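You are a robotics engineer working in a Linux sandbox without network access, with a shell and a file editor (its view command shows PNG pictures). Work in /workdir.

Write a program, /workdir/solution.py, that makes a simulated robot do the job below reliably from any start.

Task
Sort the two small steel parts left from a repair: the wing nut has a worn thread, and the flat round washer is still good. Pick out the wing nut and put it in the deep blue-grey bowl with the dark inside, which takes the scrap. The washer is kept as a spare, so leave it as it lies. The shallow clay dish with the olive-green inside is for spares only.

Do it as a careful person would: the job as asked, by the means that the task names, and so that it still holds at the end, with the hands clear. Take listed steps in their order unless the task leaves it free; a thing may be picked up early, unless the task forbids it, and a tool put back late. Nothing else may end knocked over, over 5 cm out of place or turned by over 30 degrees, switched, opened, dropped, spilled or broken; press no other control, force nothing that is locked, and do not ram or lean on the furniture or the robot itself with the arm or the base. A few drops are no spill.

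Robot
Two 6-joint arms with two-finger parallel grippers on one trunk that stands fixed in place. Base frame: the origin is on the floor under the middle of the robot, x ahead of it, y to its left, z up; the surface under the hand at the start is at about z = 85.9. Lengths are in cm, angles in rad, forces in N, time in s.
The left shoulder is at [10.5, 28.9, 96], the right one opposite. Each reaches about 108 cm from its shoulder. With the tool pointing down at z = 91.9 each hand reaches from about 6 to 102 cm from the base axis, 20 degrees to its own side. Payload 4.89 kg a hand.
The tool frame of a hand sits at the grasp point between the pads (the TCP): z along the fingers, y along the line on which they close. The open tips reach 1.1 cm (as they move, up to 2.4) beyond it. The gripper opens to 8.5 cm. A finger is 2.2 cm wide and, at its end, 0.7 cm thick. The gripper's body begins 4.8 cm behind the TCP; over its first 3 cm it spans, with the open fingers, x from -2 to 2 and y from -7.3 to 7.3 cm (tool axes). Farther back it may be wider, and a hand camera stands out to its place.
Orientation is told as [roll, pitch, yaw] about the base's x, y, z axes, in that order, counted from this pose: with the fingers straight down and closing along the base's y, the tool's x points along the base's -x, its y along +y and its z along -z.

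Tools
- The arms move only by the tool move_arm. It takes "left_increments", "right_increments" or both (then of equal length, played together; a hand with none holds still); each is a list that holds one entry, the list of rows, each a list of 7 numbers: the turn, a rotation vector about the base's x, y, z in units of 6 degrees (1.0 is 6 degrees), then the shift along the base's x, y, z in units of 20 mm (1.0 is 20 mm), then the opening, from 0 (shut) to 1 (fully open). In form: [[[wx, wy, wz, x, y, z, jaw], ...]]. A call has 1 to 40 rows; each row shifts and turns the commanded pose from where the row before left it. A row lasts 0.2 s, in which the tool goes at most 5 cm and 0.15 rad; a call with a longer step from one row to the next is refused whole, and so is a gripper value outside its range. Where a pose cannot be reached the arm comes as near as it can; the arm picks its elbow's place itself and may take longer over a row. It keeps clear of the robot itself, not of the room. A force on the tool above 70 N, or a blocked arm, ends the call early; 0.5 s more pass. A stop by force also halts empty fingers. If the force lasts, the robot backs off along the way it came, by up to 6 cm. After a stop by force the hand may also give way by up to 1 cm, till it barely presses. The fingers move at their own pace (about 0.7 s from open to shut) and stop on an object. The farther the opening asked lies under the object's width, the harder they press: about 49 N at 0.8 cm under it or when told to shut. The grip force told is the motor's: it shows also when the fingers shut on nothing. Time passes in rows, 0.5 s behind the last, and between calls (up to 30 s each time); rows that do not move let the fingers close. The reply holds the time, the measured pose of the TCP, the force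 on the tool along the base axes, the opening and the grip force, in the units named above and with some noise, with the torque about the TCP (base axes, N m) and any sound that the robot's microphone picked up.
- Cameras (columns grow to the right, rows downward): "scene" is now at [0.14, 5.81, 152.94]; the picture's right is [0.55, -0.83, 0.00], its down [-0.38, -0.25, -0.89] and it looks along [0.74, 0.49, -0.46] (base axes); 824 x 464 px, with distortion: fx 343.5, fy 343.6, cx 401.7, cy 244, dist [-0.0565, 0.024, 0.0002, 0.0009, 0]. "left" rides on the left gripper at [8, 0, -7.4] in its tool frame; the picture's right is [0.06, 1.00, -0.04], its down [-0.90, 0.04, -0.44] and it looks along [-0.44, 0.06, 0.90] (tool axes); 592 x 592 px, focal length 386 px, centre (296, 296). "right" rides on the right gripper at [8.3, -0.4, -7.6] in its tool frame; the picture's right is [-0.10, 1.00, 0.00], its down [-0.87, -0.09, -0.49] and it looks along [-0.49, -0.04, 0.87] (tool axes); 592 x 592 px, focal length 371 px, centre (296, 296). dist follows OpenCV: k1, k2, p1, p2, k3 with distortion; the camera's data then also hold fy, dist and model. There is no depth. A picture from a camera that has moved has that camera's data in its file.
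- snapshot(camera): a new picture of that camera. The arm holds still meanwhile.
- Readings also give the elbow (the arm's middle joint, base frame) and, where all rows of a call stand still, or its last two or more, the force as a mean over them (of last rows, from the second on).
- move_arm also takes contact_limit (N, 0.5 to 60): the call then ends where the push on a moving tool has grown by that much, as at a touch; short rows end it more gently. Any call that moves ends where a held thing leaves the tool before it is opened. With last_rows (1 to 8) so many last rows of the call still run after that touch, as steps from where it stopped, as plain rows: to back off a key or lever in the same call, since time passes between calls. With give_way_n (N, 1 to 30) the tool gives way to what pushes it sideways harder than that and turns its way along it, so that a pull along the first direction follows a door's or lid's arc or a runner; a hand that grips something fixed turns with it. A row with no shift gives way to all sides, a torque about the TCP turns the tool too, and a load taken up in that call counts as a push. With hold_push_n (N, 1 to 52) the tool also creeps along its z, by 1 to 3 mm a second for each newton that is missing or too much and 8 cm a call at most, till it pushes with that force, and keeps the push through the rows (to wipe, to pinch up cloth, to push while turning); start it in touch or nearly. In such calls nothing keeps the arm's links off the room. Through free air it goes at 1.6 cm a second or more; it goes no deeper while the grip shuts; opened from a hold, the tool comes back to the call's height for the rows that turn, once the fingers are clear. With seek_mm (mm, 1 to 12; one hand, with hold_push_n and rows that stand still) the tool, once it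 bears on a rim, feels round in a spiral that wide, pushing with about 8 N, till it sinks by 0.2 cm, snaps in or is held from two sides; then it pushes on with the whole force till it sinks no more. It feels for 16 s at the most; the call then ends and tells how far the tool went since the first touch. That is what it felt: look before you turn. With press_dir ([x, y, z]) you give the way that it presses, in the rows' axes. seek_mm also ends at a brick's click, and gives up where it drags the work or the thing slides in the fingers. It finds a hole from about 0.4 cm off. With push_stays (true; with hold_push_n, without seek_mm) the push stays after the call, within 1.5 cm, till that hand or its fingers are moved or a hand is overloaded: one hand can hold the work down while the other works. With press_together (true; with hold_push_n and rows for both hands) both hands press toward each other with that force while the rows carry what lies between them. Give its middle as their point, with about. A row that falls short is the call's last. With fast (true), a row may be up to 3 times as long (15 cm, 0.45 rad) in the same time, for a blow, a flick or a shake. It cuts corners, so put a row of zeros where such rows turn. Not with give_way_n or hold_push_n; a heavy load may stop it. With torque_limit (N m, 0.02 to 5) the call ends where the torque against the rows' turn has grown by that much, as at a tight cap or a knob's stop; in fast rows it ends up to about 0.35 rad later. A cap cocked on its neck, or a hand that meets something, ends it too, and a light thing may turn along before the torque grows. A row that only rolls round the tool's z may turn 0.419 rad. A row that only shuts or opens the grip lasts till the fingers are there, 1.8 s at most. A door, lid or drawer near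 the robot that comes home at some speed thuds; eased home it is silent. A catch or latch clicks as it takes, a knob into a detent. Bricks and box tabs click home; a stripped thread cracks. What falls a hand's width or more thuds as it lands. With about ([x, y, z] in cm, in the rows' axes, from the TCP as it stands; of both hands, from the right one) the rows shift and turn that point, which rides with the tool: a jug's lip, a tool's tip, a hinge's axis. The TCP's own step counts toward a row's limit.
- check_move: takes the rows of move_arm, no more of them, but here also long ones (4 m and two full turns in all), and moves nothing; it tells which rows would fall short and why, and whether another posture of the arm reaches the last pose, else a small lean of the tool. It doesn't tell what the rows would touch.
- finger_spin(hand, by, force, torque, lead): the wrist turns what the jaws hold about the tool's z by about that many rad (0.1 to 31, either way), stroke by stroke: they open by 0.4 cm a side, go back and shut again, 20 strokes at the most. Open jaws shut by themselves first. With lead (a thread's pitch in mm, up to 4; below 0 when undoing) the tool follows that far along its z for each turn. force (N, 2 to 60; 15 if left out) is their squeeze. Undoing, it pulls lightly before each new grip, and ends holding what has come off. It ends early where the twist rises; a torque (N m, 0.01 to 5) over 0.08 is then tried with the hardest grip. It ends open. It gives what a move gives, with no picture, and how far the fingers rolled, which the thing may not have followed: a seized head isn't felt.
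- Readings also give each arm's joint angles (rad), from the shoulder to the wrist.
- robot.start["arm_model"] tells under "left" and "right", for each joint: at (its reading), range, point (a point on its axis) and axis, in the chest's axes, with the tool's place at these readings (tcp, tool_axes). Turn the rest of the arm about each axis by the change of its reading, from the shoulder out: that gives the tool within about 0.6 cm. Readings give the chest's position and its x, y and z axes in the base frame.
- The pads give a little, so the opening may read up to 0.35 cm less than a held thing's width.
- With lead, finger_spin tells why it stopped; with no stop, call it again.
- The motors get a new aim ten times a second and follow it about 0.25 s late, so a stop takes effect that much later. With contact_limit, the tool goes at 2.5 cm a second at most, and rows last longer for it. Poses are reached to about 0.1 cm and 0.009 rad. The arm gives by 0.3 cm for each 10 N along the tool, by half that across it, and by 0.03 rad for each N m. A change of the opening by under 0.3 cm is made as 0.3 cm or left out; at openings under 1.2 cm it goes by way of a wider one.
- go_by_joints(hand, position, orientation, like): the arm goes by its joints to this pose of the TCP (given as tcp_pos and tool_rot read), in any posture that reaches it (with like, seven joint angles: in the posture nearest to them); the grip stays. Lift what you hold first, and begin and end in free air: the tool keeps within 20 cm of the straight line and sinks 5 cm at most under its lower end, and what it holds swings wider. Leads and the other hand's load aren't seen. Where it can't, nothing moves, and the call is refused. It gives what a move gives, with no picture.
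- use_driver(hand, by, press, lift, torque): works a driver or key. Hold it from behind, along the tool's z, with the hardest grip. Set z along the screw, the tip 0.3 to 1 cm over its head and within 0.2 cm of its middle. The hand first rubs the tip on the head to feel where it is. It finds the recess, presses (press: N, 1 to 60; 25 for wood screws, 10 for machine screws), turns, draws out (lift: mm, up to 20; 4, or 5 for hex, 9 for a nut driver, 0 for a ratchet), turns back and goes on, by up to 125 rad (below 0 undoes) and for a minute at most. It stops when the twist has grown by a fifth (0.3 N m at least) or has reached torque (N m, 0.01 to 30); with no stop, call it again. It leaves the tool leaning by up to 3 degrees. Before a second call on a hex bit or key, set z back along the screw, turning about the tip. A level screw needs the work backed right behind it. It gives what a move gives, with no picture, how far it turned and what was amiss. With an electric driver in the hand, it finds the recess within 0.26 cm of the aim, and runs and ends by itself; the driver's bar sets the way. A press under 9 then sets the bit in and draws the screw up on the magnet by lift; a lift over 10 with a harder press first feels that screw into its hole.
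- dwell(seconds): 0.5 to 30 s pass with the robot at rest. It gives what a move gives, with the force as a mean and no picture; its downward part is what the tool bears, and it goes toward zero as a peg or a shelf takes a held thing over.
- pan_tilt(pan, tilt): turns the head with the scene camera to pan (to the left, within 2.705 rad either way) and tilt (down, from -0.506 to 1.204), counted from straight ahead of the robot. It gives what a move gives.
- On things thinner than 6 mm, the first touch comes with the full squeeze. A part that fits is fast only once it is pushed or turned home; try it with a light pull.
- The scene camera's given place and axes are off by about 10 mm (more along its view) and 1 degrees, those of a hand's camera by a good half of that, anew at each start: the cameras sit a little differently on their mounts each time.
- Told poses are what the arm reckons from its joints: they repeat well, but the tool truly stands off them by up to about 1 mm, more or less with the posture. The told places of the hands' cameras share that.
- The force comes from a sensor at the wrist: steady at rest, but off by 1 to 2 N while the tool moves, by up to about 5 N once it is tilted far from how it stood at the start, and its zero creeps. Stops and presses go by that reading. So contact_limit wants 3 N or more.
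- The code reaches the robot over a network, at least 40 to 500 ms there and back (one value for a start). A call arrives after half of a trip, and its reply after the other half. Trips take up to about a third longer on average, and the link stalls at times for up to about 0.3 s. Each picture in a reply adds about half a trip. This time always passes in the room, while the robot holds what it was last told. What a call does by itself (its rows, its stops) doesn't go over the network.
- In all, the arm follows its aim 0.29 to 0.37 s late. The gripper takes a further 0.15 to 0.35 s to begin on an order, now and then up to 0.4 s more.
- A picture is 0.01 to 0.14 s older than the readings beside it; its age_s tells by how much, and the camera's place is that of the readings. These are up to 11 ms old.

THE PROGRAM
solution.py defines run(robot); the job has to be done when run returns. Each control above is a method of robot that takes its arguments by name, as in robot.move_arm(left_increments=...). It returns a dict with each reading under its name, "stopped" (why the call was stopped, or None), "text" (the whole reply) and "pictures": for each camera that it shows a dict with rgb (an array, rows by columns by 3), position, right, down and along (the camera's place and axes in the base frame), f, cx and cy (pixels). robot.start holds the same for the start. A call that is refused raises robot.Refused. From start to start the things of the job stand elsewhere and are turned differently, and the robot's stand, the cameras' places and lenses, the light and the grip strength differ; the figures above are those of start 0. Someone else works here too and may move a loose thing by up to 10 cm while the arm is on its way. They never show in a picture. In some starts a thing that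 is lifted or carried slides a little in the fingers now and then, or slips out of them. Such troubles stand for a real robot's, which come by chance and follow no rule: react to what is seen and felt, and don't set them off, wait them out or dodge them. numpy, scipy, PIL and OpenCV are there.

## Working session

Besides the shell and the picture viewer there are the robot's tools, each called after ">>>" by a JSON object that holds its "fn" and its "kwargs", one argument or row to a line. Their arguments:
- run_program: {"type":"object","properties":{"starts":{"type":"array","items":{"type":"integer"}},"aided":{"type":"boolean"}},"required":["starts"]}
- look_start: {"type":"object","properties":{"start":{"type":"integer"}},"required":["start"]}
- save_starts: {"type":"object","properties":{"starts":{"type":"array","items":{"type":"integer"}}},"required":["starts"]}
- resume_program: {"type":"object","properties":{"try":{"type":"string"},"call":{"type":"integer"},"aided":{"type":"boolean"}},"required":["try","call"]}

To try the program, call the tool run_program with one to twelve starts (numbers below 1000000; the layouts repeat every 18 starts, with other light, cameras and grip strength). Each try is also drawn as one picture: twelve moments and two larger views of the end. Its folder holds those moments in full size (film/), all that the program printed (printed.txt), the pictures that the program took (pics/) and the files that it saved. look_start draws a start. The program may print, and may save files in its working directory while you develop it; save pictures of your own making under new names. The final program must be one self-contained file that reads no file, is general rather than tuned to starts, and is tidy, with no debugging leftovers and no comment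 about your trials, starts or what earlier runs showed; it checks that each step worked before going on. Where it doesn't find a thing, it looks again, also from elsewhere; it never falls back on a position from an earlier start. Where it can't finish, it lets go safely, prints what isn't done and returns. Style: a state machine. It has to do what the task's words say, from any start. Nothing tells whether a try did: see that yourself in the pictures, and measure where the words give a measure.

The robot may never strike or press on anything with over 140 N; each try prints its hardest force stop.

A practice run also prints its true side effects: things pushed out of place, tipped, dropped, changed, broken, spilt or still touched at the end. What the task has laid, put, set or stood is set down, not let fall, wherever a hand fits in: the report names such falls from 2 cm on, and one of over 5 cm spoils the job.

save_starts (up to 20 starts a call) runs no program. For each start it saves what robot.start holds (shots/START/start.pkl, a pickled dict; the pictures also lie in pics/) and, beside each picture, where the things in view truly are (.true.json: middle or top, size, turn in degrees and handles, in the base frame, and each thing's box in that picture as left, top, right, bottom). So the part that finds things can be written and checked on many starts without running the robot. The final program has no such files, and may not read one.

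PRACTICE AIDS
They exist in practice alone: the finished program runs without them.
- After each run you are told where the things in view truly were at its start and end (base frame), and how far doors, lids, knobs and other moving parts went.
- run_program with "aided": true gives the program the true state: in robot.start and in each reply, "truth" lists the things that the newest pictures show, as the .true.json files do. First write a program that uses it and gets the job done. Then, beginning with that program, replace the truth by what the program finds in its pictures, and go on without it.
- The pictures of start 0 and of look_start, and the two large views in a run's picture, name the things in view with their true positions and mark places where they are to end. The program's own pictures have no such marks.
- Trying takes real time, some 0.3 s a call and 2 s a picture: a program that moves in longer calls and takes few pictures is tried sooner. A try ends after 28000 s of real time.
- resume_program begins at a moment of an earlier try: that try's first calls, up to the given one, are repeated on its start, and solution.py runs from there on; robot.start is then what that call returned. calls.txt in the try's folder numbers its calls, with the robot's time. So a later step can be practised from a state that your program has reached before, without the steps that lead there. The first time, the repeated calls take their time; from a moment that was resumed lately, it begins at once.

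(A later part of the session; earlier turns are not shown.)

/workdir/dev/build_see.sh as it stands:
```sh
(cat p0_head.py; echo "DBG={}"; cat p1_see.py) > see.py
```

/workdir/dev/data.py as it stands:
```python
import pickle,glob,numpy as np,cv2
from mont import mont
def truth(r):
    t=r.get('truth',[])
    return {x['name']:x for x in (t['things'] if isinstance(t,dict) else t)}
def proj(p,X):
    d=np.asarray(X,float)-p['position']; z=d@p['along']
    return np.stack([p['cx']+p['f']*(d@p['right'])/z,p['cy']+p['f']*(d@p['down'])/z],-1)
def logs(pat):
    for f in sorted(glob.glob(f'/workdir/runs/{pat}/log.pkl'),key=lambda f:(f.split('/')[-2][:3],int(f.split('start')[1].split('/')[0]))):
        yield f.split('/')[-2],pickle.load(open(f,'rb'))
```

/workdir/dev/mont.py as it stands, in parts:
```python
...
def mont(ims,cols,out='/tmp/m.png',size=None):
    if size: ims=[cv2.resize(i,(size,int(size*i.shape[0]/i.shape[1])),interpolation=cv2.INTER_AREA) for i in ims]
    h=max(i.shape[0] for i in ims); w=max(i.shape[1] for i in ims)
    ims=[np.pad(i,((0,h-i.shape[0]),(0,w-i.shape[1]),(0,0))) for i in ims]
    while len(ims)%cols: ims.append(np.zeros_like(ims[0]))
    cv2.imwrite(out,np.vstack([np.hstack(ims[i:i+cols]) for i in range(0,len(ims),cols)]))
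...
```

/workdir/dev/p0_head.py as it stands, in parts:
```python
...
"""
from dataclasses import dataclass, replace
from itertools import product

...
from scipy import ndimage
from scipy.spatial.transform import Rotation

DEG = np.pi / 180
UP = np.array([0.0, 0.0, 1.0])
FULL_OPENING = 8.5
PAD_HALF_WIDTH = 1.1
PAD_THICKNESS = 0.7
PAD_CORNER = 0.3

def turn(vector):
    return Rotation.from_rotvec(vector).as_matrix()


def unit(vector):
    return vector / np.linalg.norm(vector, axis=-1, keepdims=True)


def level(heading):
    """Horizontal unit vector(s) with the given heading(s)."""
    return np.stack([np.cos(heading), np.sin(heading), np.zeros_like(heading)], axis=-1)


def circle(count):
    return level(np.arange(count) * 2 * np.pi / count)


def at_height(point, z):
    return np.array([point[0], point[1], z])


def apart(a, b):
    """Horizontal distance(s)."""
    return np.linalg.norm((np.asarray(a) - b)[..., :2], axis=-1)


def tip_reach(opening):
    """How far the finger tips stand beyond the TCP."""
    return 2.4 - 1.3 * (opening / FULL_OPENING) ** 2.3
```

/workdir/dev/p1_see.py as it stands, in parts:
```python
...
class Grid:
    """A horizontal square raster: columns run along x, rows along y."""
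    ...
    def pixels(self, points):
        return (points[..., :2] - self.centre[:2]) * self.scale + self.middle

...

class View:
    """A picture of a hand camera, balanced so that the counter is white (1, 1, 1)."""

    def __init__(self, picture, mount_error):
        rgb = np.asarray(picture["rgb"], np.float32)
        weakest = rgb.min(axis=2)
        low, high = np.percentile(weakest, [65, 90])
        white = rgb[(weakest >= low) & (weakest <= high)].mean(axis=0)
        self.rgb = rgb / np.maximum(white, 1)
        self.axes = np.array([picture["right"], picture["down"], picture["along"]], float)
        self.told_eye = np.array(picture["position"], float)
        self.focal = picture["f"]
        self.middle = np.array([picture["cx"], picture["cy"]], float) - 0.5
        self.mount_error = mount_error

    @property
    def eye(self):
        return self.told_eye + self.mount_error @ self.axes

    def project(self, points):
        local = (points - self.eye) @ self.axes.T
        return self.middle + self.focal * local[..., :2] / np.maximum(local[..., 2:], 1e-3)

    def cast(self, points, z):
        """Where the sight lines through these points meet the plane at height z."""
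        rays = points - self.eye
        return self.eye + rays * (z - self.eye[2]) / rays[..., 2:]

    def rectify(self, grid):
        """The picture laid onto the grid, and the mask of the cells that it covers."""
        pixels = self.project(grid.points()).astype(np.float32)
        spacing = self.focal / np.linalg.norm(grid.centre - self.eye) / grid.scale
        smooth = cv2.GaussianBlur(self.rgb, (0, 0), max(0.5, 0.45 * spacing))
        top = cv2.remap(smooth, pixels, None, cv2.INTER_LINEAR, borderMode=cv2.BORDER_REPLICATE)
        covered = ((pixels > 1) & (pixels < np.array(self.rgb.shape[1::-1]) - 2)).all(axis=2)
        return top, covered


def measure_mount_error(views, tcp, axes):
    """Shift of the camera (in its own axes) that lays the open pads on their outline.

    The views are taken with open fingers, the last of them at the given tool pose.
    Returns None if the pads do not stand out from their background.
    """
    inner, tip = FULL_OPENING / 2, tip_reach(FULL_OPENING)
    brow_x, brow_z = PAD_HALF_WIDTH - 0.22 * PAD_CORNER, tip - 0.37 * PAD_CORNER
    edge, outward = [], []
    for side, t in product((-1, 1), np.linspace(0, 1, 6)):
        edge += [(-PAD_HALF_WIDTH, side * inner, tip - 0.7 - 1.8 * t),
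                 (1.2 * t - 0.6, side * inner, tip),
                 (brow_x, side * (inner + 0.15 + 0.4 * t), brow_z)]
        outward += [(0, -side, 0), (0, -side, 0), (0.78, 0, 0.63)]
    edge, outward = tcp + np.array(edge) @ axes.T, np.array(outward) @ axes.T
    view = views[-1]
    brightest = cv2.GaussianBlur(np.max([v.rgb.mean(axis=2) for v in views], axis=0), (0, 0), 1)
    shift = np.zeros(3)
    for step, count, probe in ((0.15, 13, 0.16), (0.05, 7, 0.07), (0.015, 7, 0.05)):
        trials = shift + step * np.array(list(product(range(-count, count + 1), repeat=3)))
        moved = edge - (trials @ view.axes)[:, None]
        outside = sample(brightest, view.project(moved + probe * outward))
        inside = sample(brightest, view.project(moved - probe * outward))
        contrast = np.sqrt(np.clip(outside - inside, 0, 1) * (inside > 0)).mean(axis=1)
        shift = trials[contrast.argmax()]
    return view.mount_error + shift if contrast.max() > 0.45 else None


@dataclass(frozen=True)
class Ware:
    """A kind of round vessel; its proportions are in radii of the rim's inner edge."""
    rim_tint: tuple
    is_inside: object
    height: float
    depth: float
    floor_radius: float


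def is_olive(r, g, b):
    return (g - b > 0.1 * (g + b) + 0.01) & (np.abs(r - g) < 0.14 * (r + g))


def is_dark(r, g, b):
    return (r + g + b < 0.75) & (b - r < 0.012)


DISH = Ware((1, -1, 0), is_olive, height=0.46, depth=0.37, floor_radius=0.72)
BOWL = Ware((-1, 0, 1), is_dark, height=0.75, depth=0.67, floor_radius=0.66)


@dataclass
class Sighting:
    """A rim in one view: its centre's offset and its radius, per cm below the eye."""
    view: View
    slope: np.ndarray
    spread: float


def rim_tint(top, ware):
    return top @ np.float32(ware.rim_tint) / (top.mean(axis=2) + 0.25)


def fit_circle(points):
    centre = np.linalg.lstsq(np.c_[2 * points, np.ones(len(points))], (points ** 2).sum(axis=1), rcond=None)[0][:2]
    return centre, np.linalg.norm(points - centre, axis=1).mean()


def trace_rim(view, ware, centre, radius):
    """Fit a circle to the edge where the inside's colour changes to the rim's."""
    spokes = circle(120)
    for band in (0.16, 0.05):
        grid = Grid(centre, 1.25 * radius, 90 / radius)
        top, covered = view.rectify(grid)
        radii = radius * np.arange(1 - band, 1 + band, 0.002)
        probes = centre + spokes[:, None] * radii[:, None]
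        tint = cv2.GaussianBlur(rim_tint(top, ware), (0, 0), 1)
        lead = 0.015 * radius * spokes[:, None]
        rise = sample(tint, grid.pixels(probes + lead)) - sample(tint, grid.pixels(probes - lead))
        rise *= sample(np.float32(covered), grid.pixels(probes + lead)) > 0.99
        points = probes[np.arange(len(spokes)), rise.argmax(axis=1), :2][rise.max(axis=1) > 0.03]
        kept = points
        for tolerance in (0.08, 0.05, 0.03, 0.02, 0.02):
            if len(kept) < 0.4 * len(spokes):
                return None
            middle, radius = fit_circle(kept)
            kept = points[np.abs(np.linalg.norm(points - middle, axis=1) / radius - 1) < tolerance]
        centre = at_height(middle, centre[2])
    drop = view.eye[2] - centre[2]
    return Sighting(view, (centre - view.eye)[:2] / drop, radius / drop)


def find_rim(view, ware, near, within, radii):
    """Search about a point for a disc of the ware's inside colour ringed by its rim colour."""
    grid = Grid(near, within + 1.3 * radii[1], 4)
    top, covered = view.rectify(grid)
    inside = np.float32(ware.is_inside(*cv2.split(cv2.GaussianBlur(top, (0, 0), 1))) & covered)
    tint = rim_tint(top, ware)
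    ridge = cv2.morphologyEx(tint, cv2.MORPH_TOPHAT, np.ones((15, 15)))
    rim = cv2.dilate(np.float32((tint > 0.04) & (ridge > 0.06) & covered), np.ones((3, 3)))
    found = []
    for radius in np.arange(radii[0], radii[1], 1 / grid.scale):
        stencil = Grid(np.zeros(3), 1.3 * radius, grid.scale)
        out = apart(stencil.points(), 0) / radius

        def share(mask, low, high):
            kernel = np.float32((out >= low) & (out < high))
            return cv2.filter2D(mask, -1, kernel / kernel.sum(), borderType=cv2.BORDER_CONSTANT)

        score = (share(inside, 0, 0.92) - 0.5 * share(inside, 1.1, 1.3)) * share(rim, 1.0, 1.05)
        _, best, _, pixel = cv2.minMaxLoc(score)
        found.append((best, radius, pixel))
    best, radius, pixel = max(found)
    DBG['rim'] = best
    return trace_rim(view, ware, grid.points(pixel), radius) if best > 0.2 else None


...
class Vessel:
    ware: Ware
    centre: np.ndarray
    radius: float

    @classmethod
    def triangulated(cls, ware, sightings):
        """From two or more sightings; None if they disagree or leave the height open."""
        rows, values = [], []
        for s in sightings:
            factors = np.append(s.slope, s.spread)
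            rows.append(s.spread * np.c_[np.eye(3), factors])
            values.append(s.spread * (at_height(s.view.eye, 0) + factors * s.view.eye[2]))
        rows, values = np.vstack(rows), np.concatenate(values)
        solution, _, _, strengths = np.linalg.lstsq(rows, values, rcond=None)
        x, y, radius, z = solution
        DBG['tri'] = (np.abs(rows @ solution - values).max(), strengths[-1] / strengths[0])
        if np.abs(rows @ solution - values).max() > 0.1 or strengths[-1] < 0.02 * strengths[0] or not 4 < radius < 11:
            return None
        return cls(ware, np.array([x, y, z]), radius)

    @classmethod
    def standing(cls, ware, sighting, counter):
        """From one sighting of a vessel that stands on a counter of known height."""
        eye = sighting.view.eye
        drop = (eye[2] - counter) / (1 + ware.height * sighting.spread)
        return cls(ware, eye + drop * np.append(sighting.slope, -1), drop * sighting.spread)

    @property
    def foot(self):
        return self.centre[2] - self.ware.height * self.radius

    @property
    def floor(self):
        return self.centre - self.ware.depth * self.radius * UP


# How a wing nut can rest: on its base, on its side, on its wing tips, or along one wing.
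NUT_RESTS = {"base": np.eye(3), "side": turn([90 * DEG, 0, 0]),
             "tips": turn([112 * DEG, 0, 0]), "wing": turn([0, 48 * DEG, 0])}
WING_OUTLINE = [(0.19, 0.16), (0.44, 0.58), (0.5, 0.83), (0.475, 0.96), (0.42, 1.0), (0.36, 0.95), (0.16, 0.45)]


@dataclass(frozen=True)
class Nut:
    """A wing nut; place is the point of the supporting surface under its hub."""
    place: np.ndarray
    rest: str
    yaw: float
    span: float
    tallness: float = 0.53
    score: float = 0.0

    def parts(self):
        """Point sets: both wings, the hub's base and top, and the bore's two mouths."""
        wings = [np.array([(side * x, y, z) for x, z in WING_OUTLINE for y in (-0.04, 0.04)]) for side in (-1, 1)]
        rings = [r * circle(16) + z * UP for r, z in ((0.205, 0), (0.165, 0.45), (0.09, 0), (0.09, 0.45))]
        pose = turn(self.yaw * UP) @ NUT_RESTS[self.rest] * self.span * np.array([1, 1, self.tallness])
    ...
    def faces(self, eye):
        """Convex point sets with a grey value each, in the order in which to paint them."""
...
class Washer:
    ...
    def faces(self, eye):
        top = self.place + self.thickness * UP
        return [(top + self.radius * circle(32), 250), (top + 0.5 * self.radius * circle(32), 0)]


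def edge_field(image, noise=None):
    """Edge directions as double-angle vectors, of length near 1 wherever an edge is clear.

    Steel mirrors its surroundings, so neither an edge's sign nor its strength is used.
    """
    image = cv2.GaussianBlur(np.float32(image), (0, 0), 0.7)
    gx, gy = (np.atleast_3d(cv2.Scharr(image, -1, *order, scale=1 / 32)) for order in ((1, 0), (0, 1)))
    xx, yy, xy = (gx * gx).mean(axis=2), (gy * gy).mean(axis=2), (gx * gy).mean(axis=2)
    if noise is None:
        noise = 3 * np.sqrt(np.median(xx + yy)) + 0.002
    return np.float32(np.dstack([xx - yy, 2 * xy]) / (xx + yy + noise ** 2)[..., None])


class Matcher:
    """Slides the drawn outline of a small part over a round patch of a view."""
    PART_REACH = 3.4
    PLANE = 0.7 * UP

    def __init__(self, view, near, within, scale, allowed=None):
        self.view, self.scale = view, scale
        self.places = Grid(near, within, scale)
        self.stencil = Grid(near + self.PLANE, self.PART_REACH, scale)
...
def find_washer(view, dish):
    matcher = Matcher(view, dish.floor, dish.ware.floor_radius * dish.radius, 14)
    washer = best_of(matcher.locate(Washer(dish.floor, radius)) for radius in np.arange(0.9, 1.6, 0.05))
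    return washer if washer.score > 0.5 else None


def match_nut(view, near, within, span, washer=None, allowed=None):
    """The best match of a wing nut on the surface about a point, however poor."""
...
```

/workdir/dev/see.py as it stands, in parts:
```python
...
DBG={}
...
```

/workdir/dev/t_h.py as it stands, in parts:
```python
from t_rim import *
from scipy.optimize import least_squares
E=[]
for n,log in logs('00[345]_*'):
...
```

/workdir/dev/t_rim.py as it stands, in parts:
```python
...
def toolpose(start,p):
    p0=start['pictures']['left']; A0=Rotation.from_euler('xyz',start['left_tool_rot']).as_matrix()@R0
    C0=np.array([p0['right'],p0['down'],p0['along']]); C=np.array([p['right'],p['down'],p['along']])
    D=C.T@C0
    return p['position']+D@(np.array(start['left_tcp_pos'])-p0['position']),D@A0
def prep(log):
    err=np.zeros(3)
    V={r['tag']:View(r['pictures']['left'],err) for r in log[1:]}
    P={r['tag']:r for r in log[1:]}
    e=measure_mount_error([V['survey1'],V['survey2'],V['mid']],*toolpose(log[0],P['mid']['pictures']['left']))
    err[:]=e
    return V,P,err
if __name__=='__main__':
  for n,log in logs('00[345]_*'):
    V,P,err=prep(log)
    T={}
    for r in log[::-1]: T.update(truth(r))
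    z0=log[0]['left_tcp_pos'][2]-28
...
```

```bash
cd /workdir/dev; python3 - <<'EOF'
s=open('p1_see.py').read()
i=s.index('class View:'); j=s.index('    def cast(')
s=s[:i]+'''class Mount:
    """How a hand camera truly sits, against its told place and in its own axes."""

    def __init__(self):
        self.shift, self.twist, self.pivot = np.zeros(3), np.eye(3), np.zeros(3)


class View:
    """A picture of a hand camera, balanced so that the counter is white (1, 1, 1)."""

    def __init__(self, picture, mount):
        rgb = np.asarray(picture["rgb"], np.float32)
        weakest = rgb.min(axis=2)
        low, high = np.percentile(weakest, [65, 90])
        white = rgb[(weakest >= low) & (weakest <= high)].mean(axis=0)
        self.rgb = rgb / np.maximum(white, 1)
        self.told_axes = np.array([picture["right"], picture["down"], picture["along"]], float)
        self.told_eye = np.array(picture["position"], float)
        self.focal = picture["f"]
        self.middle = np.array([picture["cx"], picture["cy"]], float) - 0.5
        self.mount = mount

    @property
    def axes(self):
        return self.mount.twist.T @ self.told_axes

    @property
    def eye(self):
        mount = self.mount
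        return self.told_eye + (mount.shift + mount.pivot - mount.twist @ mount.pivot) @ self.told_axes

    def project(self, points):
        local = (points - self.eye) @ self.axes.T
        return self.middle + self.focal * local[..., :2] / np.maximum(local[..., 2:], 1e-3)

    def on_plane(self, pixels, z):
        rays = np.c_[(pixels - self.middle) / self.focal, np.ones(len(pixels))] @ self.axes
        return self.cast(self.eye + rays, z)

'''+s[j:]
s=s.replace('''def measure_mount_error(views, tcp, axes):
    """Shift of the camera (in its own axes) that lays the open pads on their outline.

    The views are taken with open fingers, the last of them at the given tool pose.
    Returns None if the pads do not stand out from their background.
    """''','''def fit_mount_shift(views, tcp, axes):
    """Shift the camera's mount until the open pads fall on their dark outline.

    The views are taken with open fingers, the last of them at the given tool pose.
    Tells whether the pads stood out well enough from their background.
    """''')
s=s.replace('''    view = views[-1]
''','''    view = views[-1]
    view.mount.twist = np.eye(3)
''')
s=s.replace('''    return view.mount_error + shift if contrast.max() > 0.45 else None
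''','''    DBG['pads'] = contrast.max()
    if contrast.max() < 0.45:
        return False
    view.mount.shift = view.mount.shift + shift
    view.mount.pivot = view.axes @ (edge.mean(axis=0) - view.eye)
    return True
''')
i=s.index('@dataclass\nclass Sighting'); j=s.index('def rim_tint')
s=s[:i]+'''@dataclass
class Sighting:
    """Pixels round a rim in one view."""
    view: View
    pixels: np.ndarray

    def circle_at(self, z):
        points = self.view.on_plane(self.pixels, z)
        return points.mean(axis=0), apart(points, points.mean(axis=0)).mean()


'''+s[j:]
s=s.replace('''    drop = view.eye[2] - centre[2]
    return Sighting(view, (centre - view.eye)[:2] / drop, radius / drop)
''','''    return Sighting(view, view.project(centre + radius * circle(12)))
''')
i=s.index('    @classmethod\n    def triangulated'); j=s.index('    @property\n    def foot')
s=s[:i]+'''    @classmethod
    def triangulated(cls, ware, sightings):
        """Fit the rim, and with it the camera's twist, to several views; None if they disagree."""
        mount = sightings[0].view.mount

        def misfit(guess):
            centre, radius, twist = guess[:3], guess[3], guess[4:]
            mount.twist = turn(twist)
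            angles = [(apart(s.view.on_plane(s.pixels, centre[2]), centre) - radius)
                      / np.linalg.norm(s.view.eye - centre) for s in sightings]
            return np.concatenate(angles + [0.1 * twist])

        before = mount.twist
        centre, radius = sightings[-1].circle_at(sightings[-1].view.eye[2] - 20)
        fit = least_squares(misfit, np.r_[centre, radius, 0, 0, 0])
        DBG['tri'] = np.abs(fit.fun).mean()
        if np.abs(fit.fun).mean() > 0.004 or not 4 < fit.x[3] < 11:
            mount.twist = before
            return None
        mount.twist = turn(fit.x[4:])
        return cls(ware, fit.x[:3], fit.x[3])

    @classmethod
    def standing(cls, ware, sighting, counter):
        """From one sighting of a vessel that stands on a counter of known height."""
        radius = 0.0
        for _ in range(12):
            centre, radius = sighting.circle_at(counter + ware.height * radius)
        return cls(ware, centre, radius)

'''+s[j:]
s=s.replace('''        radius = 0.0
        for _ in range(12):
            centre, radius = sighting.circle_at(counter + ware.height * radius)
        return cls(ware, centre, radius)
''','''        drop = sighting.view.eye[2] - counter
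        radius = 1 / (1 / sighting.circle_at(counter)[1] + ware.height / drop)
        return cls(ware, *sighting.circle_at(counter + ware.height * radius))
''').replace('height=0.75, depth=0.67','height=0.76, depth=0.68').replace('best > 0.2 else','best > 0.3 else')
open('p1_see.py','w').write(s)
h=open('p0_head.py').read().replace('from scipy.spatial','from scipy.optimize import least_squares\nfrom scipy.spatial'); open('p0_head.py','w').write(h)
t=open('t_rim.py').read(); t=t[:t.index('def prep')]+'''def prep(log):
    m=Mount()
    V={r['tag']:View(r['pictures']['left'],m) for r in log[1:]}
    P={r['tag']:r for r in log[1:]}
    assert fit_mount_shift([V['survey1'],V['survey2'],V['mid']],*toolpose(log[0],P['mid']['pictures']['left']))
    T={}
    for r in log[::-1]: T.update(truth(r))
    d=T['clay dish']; c=np.r_[d['centre'][:2],d['foot_top_z'][1]]
    S=[find_rim(V[k],DISH,c,3,(5,8)) for k in ('survey1','survey2','mid','near')]
    D=Vessel.triangulated(DISH,[s for s in S if s])
    return V,P,T,D
'''
open('t_rim.py','w').write(t)
EOF
sh build_see.sh; cat > t_nut.py <<'EOF'
from t_rim import *
for n,log in logs(sys.argv[1]):
    V,P,T,D=prep(log)
    W=find_washer(V['near'],D)
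    o=f"{n[9:]:3} pads {DBG['pads']:.2f} tri {DBG['tri']:.4f}"
    for k,v in V.items():
        t=truth(P[k]).get('wing nut')
        if k=='lift':
            N=match_nut(v,D.floor,.75*D.radius,.59*D.radius,W); o+=f" | empty {N.score:.2f}"
        if t is None or not k.startswith(('near','hover','after','midC')): continue
        c=np.r_[t['centre'][:2],t['foot_top_z'][0]]
        t0=time.time()
        N=match_nut(v,D.floor if k in('near','hover') else c+[1,1,0],.75*D.radius,.59*D.radius,W)
        second=sorted(x.score for x in DBG['nuts'])[-2]
        pts=np.vstack(N.parts()); A=turn(N.yaw*UP)@NUT_RESTS[N.rest]; l=pts@A; mid=A@(l.min(0)+l.max(0))/2
        o+=("\n    " if k[-1] in '12DB' else " | ")+f"{k} {t['tilt']} {N.rest} {N.score:.2f}/{second:.2f} {(mid-t['centre'])[:2]} {(N.yaw/DEG-t['yaw']+90)%180-90:.0f} {N.span-t['size'][0]:.1f}"
    print(o)
print(time.time()-t0)
EOF
time python3 t_nut.py '00[45]_*'
```

```text
13  pads 0.83 tri 0.0010 | near 0 base 0.60/0.38 [-0.03  0.06] 0 -0.3 | hover 0 base 0.51/0.30 [0.02 0.06] 0 -0.2 | empty 0.23 | after 0 base 0.71/0.53 [0.05 0.05] 1 -0.3
14  pads 0.79 tri 0.0010 | near 0 base 0.69/0.46 [-0.04 -0.06] -1 -0.3 | hover 0 base 0.59/0.42 [ 0.01 -0.06] -1 -0.3 | empty 0.28 | after 0 base 0.69/0.51 [0.1 0. ] 0 -0.3
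15  pads 0.86 tri 0.0008 | near 0 base 0.67/0.42 [-0.01  0.06] 0 -0.3 | hover 0 base 0.55/0.37 [-0.06  0.06] 0 -0.3 | empty 0.21 | after 0 base 0.66/0.30 [0.  0.1] 2 -0.2
16  pads 0.72 tri 0.0010 | near 0 base 0.51/0.26 [ 0.05 -0.11] 0 -0.2 | hover 0 base 0.52/0.31 [ 0.   -0.16] 0 -0.2 | empty 0.36 | after 0 base 0.64/0.43 [ 0.1 -0.1] 0 -0.2
17  pads 0.77 tri 0.0011 | near 0 base 0.69/0.43 [ 0.01 -0.03] -1 -0.3 | hover 0 base 0.44/0.26 [-0.04 -0.03] 1 -0.2 | empty 0.30 | after 0 base 0.68/0.51 [0.1  0.05] 0 -0.3
19  pads 0.76 tri 0.0011 | near 0 base 0.59/0.38 [ 0.09 -0.14] 0 -0.5 | hover 0 base 0.57/0.25 [-0.06 -0.09] 0 -0.3 | empty 0.24 | after 0 base 0.67/0.43 [ 0.   -0.05] -0 -0.3
22  pads 0.77 tri 0.0008 | near 0 base 0.65/0.53 [0.16 0.07] -1 -0.3 | hover 0 base 0.33/0.28 [-3.49 -0.78] -24 -0.1 | empty 0.31 | after 0 base 0.62/0.47 [0.05 0.1 ] -0 -0.2
23  pads 0.82 tri 0.0014 | near 0 base 0.65/0.34 [ 0.02 -0.03] 0 -0.4 | hover 0 base 0.59/0.39 [-0.08 -0.08] 0 -0.3 | empty 0.23 | after 0 base 0.72/0.49 [0.05 0.  ] 0 -0.3
24  pads 0.86 tri 0.0009 | near 0 base 0.63/0.40 [ 0.01 -0.04] 0 -0.4 | hover 0 base 0.59/0.32 [-0.04  0.01] 0 -0.2 | empty 0.18
    midC1 0 wing 0.29/0.29 [-1.11  3.31] -20 -0.5
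    nearC1 0 base 0.50/0.34 [-0.05 -0.05] -1 -0.3
    hoverC1 0 base 0.51/0.31 [0.05 0.  ] -0 -0.5
    midC2 0 wing 0.30/0.27 [3.03 3.24] -23 0.1
    nearC2 0 base 0.57/0.32 [-0.   -0.05] 0 -0.4
    hoverC2 0 wing 0.38/0.34 [-0.06  0.21] -58 -0.1
    nearD 90 side 0.39/0.28 [ 0.08 -0.07] 0 -0.2
    hoverD 90 side 0.46/0.32 [ 0.09 -0.03] 0 -0.3
    nearB 51 wing 0.34/0.24 [-0.33  0.08] -25 -0.1
26  pads 0.81 tri 0.0015 | near 0 base 0.58/0.34 [-0.1  -0.09] 0 -0.3 | hover 0 base 0.48/0.40 [-0.05 -0.04] 0 -0.2 | empty 0.17
    midC1 90 side 0.52/0.49 [-0.01  0.01] -2 -0.1
    nearC1 90 side 0.51/0.40 [0.01 0.05] -2 -0.1
    hoverC1 90 wing 0.36/0.36 [-0.33 -2.98] -7 0.1
    midC2 90 side 0.40/0.36 [-0.01  0.01] -1 -0.1
    nearC2 90 side 0.39/0.32 [0.14 0.08] -3 0.3
    hoverC2 90 side 0.41/0.31 [-0.01  0.15] -2 -0.1
    nearD 90 side 0.49/0.40 [-0.07 -0.11] -2 -0.1
    hoverD 90 side 0.55/0.37 [-0.06 -0.05] -4 -0.1
    nearB 112 tips 0.20/0.15 [ 0.1  -0.02] 0 -0.2
33  pads 0.74 tri 0.0011 | near 0 base 0.68/0.38 [0.04 0.07] 0 -0.3 | hover 0 base 0.56/0.30 [0.09 0.07] 0 -0.2 | empty 0.27
    midC1 113 tips 0.66/0.52 [0.24 0.1 ] 0 -0.1
    nearC1 113 side 0.53/0.45 [0.14 0.13] -2 -0.1
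    hoverC1 113 tips 0.46/0.34 [0.   0.01] 0 0.0
    midC2 113 tips 0.62/0.54 [0.29 0.1 ] 0 -0.1
    nearC2 113 side 0.52/0.45 [0.19 0.11] -4 -0.2
    hoverC2 113 tips 0.52/0.35 [0.09 0.01] -2 -0.1
    nearD 113 side 0.54/0.48 [0.22 0.09] -2 -0.2
    hoverD 113 tips 0.42/0.35 [-0.02  0.08] -2 -0.1
    nearB 113 tips 0.53/0.49 [0.11 0.12] 0 -0.1
35  pads 0.83 tri 0.0010 | near 0 base 0.66/0.25 [ 0.06 -0.07] 0 -0.4 | hover 0 base 0.56/0.26 [ 0.06 -0.02] 0 -0.3 | empty 0.22
    midC1 90 side 0.50/0.40 [ 0.09 -0.03] 2 -0.1
    nearC1 90 side 0.48/0.35 [0.12 0.01] -1 -0.1
    hoverC1 90 side 0.50/0.34 [0.12 0.02] -0 -0.2
    midC2 90 side 0.51/0.33 [ 0.03 -0.06] 1 -0.2
    nearC2 90 wing 0.28/0.26 [0.4  0.58] -31 -0.3
    hoverC2 90 wing 0.33/0.30 [-0.97 -3.31] 11 -0.4
    nearD 111 tips 0.67/0.59 [0.11 0.01] 0 -0.1
    hoverD 111 wing 0.32/0.26 [-1.66  3.17] -7 -0.2
    nearB 90 tips 0.35/0.31 [0.22 0.13] -6 0.5
0.6439776420593262
real	1m0.947s
user	1m0.601s
sys	0m0.436s
```

```bash
cd /workdir/dev; cat > t_ov.py <<'EOF'
from t_rim import *
def overlay(v,N,c,half=3.2,sc=45):
    g=Grid(c+.7*UP,half,sc); top,_=v.rectify(g); im=np.ascontiguousarray(np.uint8(np.clip(np.sqrt(top)*230,0,255))[...,::-1]); raw=im.copy()
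    for pts,_ in N.faces(v.eye):
        cv2.polylines(im,[cv2.convexHull(np.int32(g.pixels(v.cast(pts,g.centre[2]))*16))],True,(0,255,0),1,cv2.LINE_AA,4)
    F=Matcher(v,c,0.01,20).field; k=int((3.45-half)*20); F=F[k:-k,k:-k]
    hsv=np.dstack([(np.arctan2(F[...,1],F[...,0])%(2*np.pi))/2/np.pi*179,np.full(F.shape[:2],255),np.hypot(F[...,0],F[...,1])*255]).astype(np.uint8)
    return [im,cv2.resize(cv2.cvtColor(hsv,cv2.COLOR_HSV2BGR),im.shape[:2],interpolation=cv2.INTER_NEAREST)]
if __name__=='__main__':
  ims=[]
  for n,log in logs('005_*'):
    V,P,T,D=prep(log)
    for k,v in V.items():
        if n[9:]+k in sys.argv[1:]:
            t=truth(P[k])['wing nut']; c=np.r_[t['centre'][:2],t['foot_top_z'][0]]
            N=match_nut(v,c,1.2,.59*D.radius); print(n,k,N.rest,N.score,N.span,N.tallness,t['size'])
            ims+=overlay(v,N,c)
  mont(ims,6)
EOF
python3 t_ov.py 24near 24midC1 24nearD 26nearC2 26nearC1 33nearC1 35nearC2 35nearB 35near
```

```text
005_start24 near base 0.6131806 3.2302206790302708 0.53 [3.6, 1.2, 1.9]
005_start24 midC1 base 0.40267846 3.5496930538794182 0.53 [3.6, 1.2, 1.9]
005_start24 nearD side 0.62463105 3.443202262263036 0.53 [3.6, 1.2, 1.9]
005_start26 nearC1 side 0.50918436 3.333750871345318 0.53 [3.4, 1.1, 1.9]
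005_start26 nearC2 side 0.38077745 3.4401471757499555 0.53 [3.4, 1.1, 1.9]
005_start33 nearC1 side 0.5367805 3.3032300285892706 0.48 [3.4, 1.1, 1.8]
005_start35 near base 0.6756919 3.404164747425781 0.58 [3.7, 1.2, 2.1]
005_start35 nearC2 side 0.35804936 3.8530655932401707 0.58 [3.7, 1.2, 2.1]
005_start35 nearB side 0.4721856 3.6286151703329756 0.58 [3.7, 1.2, 2.1]
```

View /tmp/m.png

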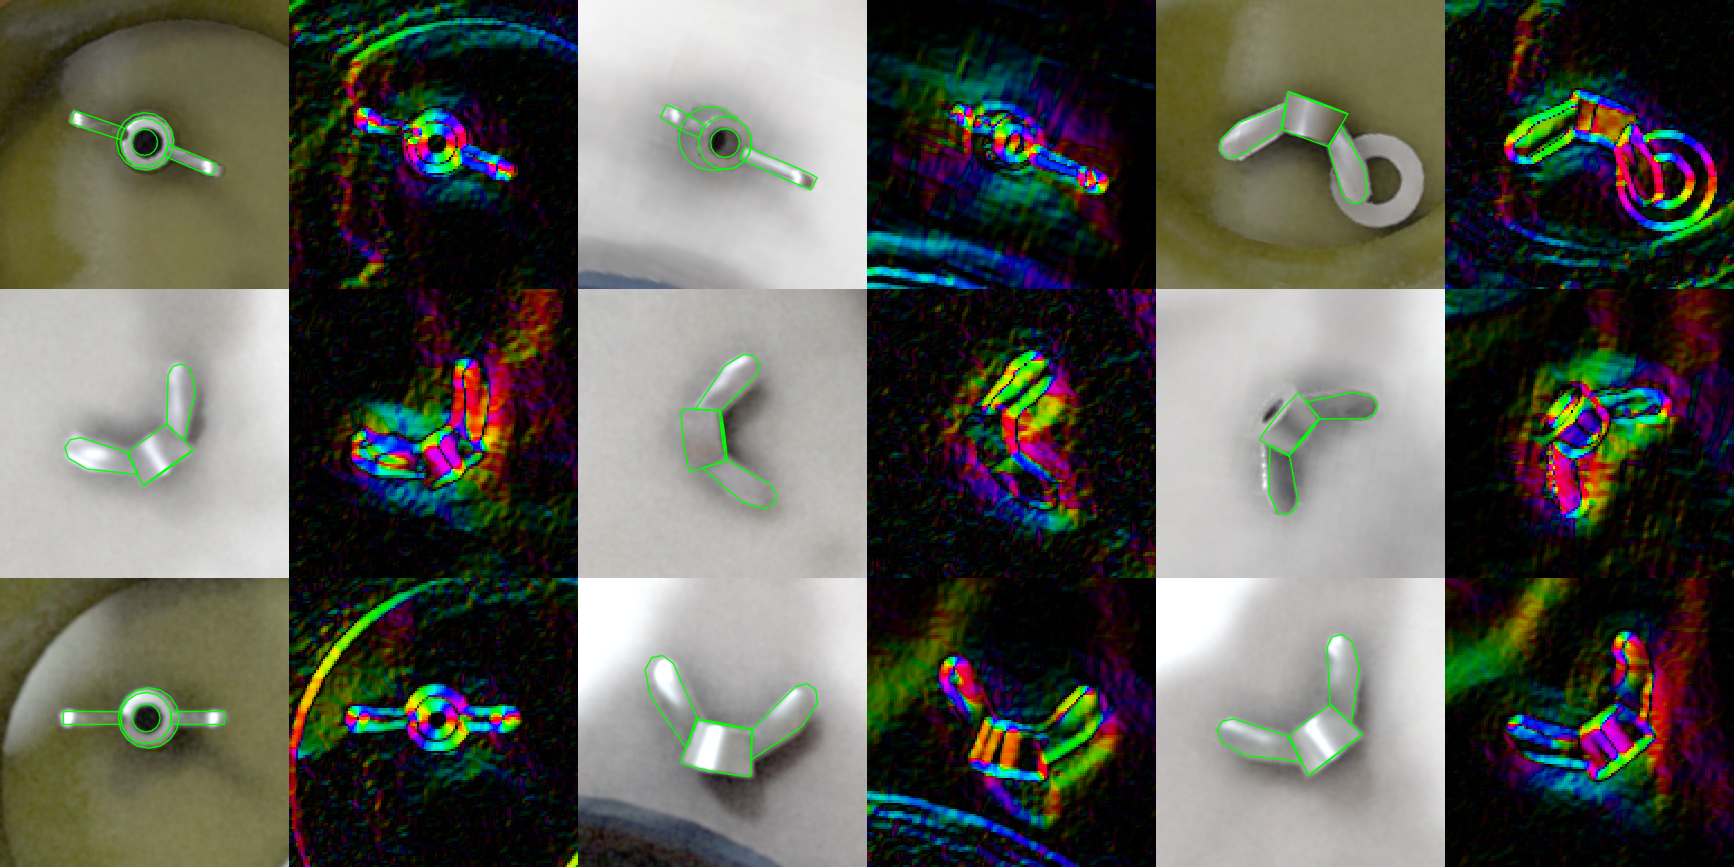

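```bash
cd /workdir/dev; python3 - <<'EOF'
h=open('p0_head.py').read()
h=h[:h.index('def tip_reach')]+'''@dataclass(frozen=True)
class Pose:
    """A tool pose; the columns of axes are the tool's x, y and z."""
    position: np.ndarray
    axes: np.ndarray

    @classmethod
    def leaning(cls, position, heading, tilt):
        """Fingers tilted from straight down toward the heading, with the camera on that side."""
        x = np.cos(tilt) * level(heading) + np.sin(tilt) * UP
        z = np.sin(tilt) * level(heading) - np.cos(tilt) * UP
        return cls(position, np.column_stack([x, level(heading - 90 * DEG), z]))

    @property
    def tilt(self):
        return np.arccos(np.clip(-self.axes[2, 2], -1, 1))

    def shifted(self, by):
        return Pose(self.position + by, self.axes)

    def to_base(self, points):
        return self.position + points @ self.axes.T

    def to_tool(self, points):
        return (points - self.position) @ self.axes


def tip_reach(opening):
    """How far the finger tips stand beyond the TCP; they swing on a link as they shut."""
    return np.sqrt(5.7 ** 2 - (opening / 2 - 0.55) ** 2) - 3.25


def finger_boxes(opening):
    """Pad, rib and links of both fingers, as ranges of x, y and z in the tool frame."""
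    inner, tip = opening / 2, tip_reach(opening)
    boxes = [(PAD_HALF_WIDTH, PAD_THICKNESS, tip - 3.8, tip), (0.8, 1.4, tip - 4.2, tip - 1.0),
             (1.6, 3.1, tip - 6.0, tip - 4.2), (2.0, max(3.1, 5.4 - inner), -5.0, tip - 6.0)]
    return [((-half, half), (side * inner, side * (inner + thick)), (back, front))
            for half, thick, back, front in boxes for side in (-1, 1)]


@lru_cache(maxsize=None)
def hand_points(opening):
    """Points along the edges of the fingers, the gripper's body and the camera."""
    body = [((-2, 2), (-7.3, 7.3), (-7.8, -4.8)), ((-3.8, 3.8), (-4, 4), (-14, -7.8)),
            ((6, 10), (-2, 2), (-10.5, -6.5))]
    edges = []
    for box in finger_boxes(opening) + body:
        for axis, (low, high) in enumerate(box):
            spans = list(box)
            spans[axis] = np.linspace(low, high, 4 + int(abs(high - low)))
            edges += product(*spans)
    return np.array(edges)


'''
h=h.replace('from itertools import product','from functools import lru_cache\nfrom itertools import product').replace('from dataclasses','from collections import Counter\nfrom dataclasses').replace('from functools','from enum import Enum, auto\nfrom functools')
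open('p0_head.py','w').write(h)

s=open('p1_see.py').read()
s=s.replace('def __init__(self, picture, mount):','def __init__(self, picture, mount, pose, opening):').replace('''        self.mount = mount
''','''        self.mount, self.pose, self.opening = mount, pose, opening
''')
i=s.index('    def rectify'); j=s.index('def fit_mount_shift')
s=s[:i]+'''    def unhidden(self):
        """Mask of the pixels that the fingers leave free."""
        mask = np.ones(self.rgb.shape[:2], np.uint8)
        for box in finger_boxes(self.opening):
            corners = self.project(self.pose.to_base(np.array(list(product(*box)))))
            cv2.fillConvexPoly(mask, cv2.convexHull(np.int32(corners)), 0)
        return cv2.erode(mask, np.ones((11, 11)))

    def rectify(self, grid):
        """The picture laid onto the grid, and the mask of the cells that it shows."""
        pixels = np.float32(np.clip(self.project(grid.points()), -1e4, 1e4))
        spacing = self.focal / np.linalg.norm(grid.centre - self.eye) / grid.scale
        smooth = cv2.GaussianBlur(self.rgb, (0, 0), max(0.5, 0.45 * spacing))
        top = cv2.remap(smooth, pixels, None, cv2.INTER_LINEAR, borderMode=cv2.BORDER_REPLICATE)
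        return top, cv2.remap(self.unhidden(), pixels, None, cv2.INTER_NEAREST) > 0


'''+s[j:]
s=s.replace('covered','shown')
s=s.replace('def fit_mount_shift(views, tcp, axes):','def fit_mount_shift(views):').replace('''    The views are taken with open fingers, the last of them at the given tool pose.
    Tells whether the pads stood out well enough from their background.''','''    Tells whether the pads stood out well enough from what lay behind them in the views.''')
s=s.replace('''    edge, outward = tcp + np.array(edge) @ axes.T, np.array(outward) @ axes.T
    view = views[-1]
''','''    view = views[-1]
    edge, outward = view.pose.to_base(np.array(edge)), np.array(outward) @ view.pose.axes.T
''')
s=s.replace('''        return self.centre - self.ware.depth * self.radius * UP
''','''        return self.centre - self.ware.depth * self.radius * UP

    @property
    def outer_radius(self):
        return 1.09 * self.radius

    def holds(self, points):
        return apart(points, self.centre) < (self.ware.floor_radius + 0.08) * self.radius

    def surface(self, points, margin):
        """Height of the vessel's highest part within the margin round each point, or 0."""
        out = apart(points, self.centre)
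        wall = np.interp(out + margin, [self.ware.floor_radius * self.radius, self.radius],
                         [self.floor[2], self.centre[2]])
        return np.where(out < self.outer_radius + margin, wall, 0)

    def shadow(self, view, grid):
        """Mask of the grid's cells on which the vessel lies in a view."""
        foot = at_height(self.centre, self.foot) + (self.ware.floor_radius + 0.1) * self.radius * circle(32)
        outline = view.cast(np.vstack([self.centre + self.outer_radius * circle(32), foot]), grid.centre[2])
        mask = np.zeros((grid.size, grid.size), np.uint8)
        return cv2.fillConvexPoly(mask, cv2.convexHull(np.int32(np.round(grid.pixels(outline)))), 1)
''')
i=s.index('class Matcher')
s=s[:i]+'''def edges_seen(view, grid, washer=None):
    """The edge field of a view on a grid, less the edges of the fingers and of the washer."""
    top, shown = view.rectify(grid)
    field = edge_field(np.sqrt(top + 0.05), shown)
    if washer is not None:
        centre = view.cast(washer.place + washer.thickness * UP, grid.centre[2])
        x, y, _ = np.moveaxis(grid.points() - centre, 2, 0)
        radial = (field * level(2 * np.arctan2(y, x))[..., :2]).sum(axis=2)
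        field[(np.hypot(x, y) < washer.radius + 0.3) & (radial > 0.3 * np.linalg.norm(field, axis=2))] = 0
    return field


class Matcher:
    """Slides the drawn outline of a small part over a round patch of a view."""
    PART_REACH = 3.4

    def __init__(self, view, near, within, scale, washer=None):
        self.view = view
        self.places = Grid(near, within, scale)
        self.allowed = apart(self.places.points(), near) <= within
        self.stencil = Grid(near + PART_LEVEL * UP, self.PART_REACH, scale)
        half = (self.places.middle + self.stencil.middle - 0.5) / scale
        self.field = edges_seen(view, Grid(self.stencil.centre, half, scale), washer)

    def locate(self, part):
        """The part at its best place in the patch, with the share of its outline found there."""
        drawing = np.zeros((self.stencil.size, self.stencil.size), np.uint8)
        for points, grey in replace(part, place=self.places.centre).faces(self.view.eye):
            pixels = self.stencil.pixels(self.view.cast(points, self.stencil.centre[2]))
            cv2.fillConvexPoly(drawing, cv2.convexHull(np.int32(np.round(16 * pixels))), grey, cv2.LINE_8, 4)
        outline = edge_field(drawing / 255, least=0.08)
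        scores = cv2.matchTemplate(self.field, outline, cv2.TM_CCORR) * self.allowed
        _, best, _, pixel = cv2.minMaxLoc(scores)
        return replace(part, place=self.places.points(pixel),
                       score=best / (np.linalg.norm(outline, axis=2).sum() + 1))


def best_of(parts):
    return max(parts, key=lambda part: part.score, default=None)


def find_washer(view, dish):
    matcher = Matcher(view, dish.floor, dish.ware.floor_radius * dish.radius, 14)
    washer = best_of(matcher.locate(Washer(dish.floor, radius)) for radius in np.arange(0.9, 1.6, 0.05))
    return washer if washer.score > 0.45 else None


def match_nut(view, near, span, washer):
    """The best match, however poor, of a wing nut on the surface close to a point."""
    coarse = Matcher(view, near, 1.8, 14, washer)
    matches = []
    for rest in NUT_RESTS:
        yaws = np.arange(0, 180 if rest == "base" else 360, 7.5) * DEG
        nut = best_of(coarse.locate(Nut(near, rest, yaw, k * span)) for yaw in yaws for k in (0.95, 1.05))
        fine = Matcher(view, nut.place, 0.5, 20, washer)
        for step in (3 * DEG, 1.5 * DEG):
            nut = best_of(fine.locate(replace(nut, yaw=nut.yaw + k * step)) for k in range(-2, 3))
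            nut = best_of(fine.locate(replace(nut, span=k * span)) for k in np.arange(0.88, 1.16, 0.03))
            nut = best_of(fine.locate(replace(nut, tallness=k)) for k in (0.48, 0.53, 0.58))
        matches.append(nut)
    DBG['nuts'] = matches
    return best_of(matches)


def busy_spots(view, near, within, washer, allowed, count):
    """Places where edges of many directions meet, the busiest first. Long edges cancel out."""
    grid = Grid(near + PART_LEVEL * UP, within + 2, 12)
    field = edges_seen(view, grid, washer)
    strength = cv2.GaussianBlur(np.linalg.norm(field, axis=2), (0, 0), 0.3 * grid.scale)
    agreement = np.linalg.norm(cv2.GaussianBlur(field, (0, 0), 0.3 * grid.scale), axis=2)
    points = grid.points()
    busy = cv2.GaussianBlur(strength - agreement, (0, 0), 0.6 * grid.scale)
    busy *= (apart(points, near) < within) & allowed(grid)
    spots = []
    while len(spots) < count and busy.max() > 0:
        spots.append(grid.points(cv2.minMaxLoc(busy)[3]))
        DBG.setdefault('busy', []).append(busy.max())
        busy[apart(points, spots[-1]) < 2.2] = 0
    return spots


def is_bare(top):
    """Where a rectified picture shows the counter: light and without colour."""
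    weakest, strongest = top.min(axis=2), top.max(axis=2)
    return (weakest > 0.3) & (strongest - weakest < 0.25 * strongest)


'''
s=s.replace('def edge_field(image, noise=None):','def edge_field(image, shown=None, least=0.002):').replace('''    if noise is None:
        noise = 3 * np.sqrt(np.median(xx + yy)) + 0.002
    return np.float32(np.dstack([xx - yy, 2 * xy]) / (xx + yy + noise ** 2)[..., None])
''','''    shown = np.ones(xx.shape, bool) if shown is None else shown
    grain = np.sqrt(np.median((xx + yy)[shown])) if shown.any() else 0
    return np.float32(np.dstack([xx - yy, 2 * xy]) * (shown / (xx + yy + (3 * grain + least) ** 2))[..., None])
''')
s=s.replace('# How a wing nut can rest','PART_LEVEL = 0.7\n# How a wing nut can rest')
open('p1_see.py','w').write(s)
EOF
cat > p2_move.py <<'EOF'
# ---------------------------------------------------------------- moving

class Setback(Exception):
    """A step did not end as planned."""


class Arm:
    """One arm: its reach, its moves and its camera."""
    TOOL_DOWN = np.diag([-1.0, 1.0, -1.0])
    MOST_ROWS, MOST_TURN = 40, 0.13

    def __init__(self, robot, side):
        self.robot, self.side, self.reading = robot, side, robot.start
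        self.sign = 1 if side == "left" else -1
        self.mount = Mount()
        self.asked_opening = FULL_OPENING
        self.home = self.pose
        model = robot.start["arm_model"][side]
        point, axis = np.array(model["point"]), np.array(model["axis"])
        wrist = point[5] + axis[5] * ((point[6] - point[5]) @ axis[5])
        self.shoulder = point[0] + robot.start["chest position"]
        self.offset = (wrist - point[0]) @ axis[1]
        self.length = np.linalg.norm(np.cross(np.diff(point[[1, 3, 4]], axis=0), axis[1]), axis=1).sum()
        self.wrist_length = np.linalg.norm(wrist - point[5])
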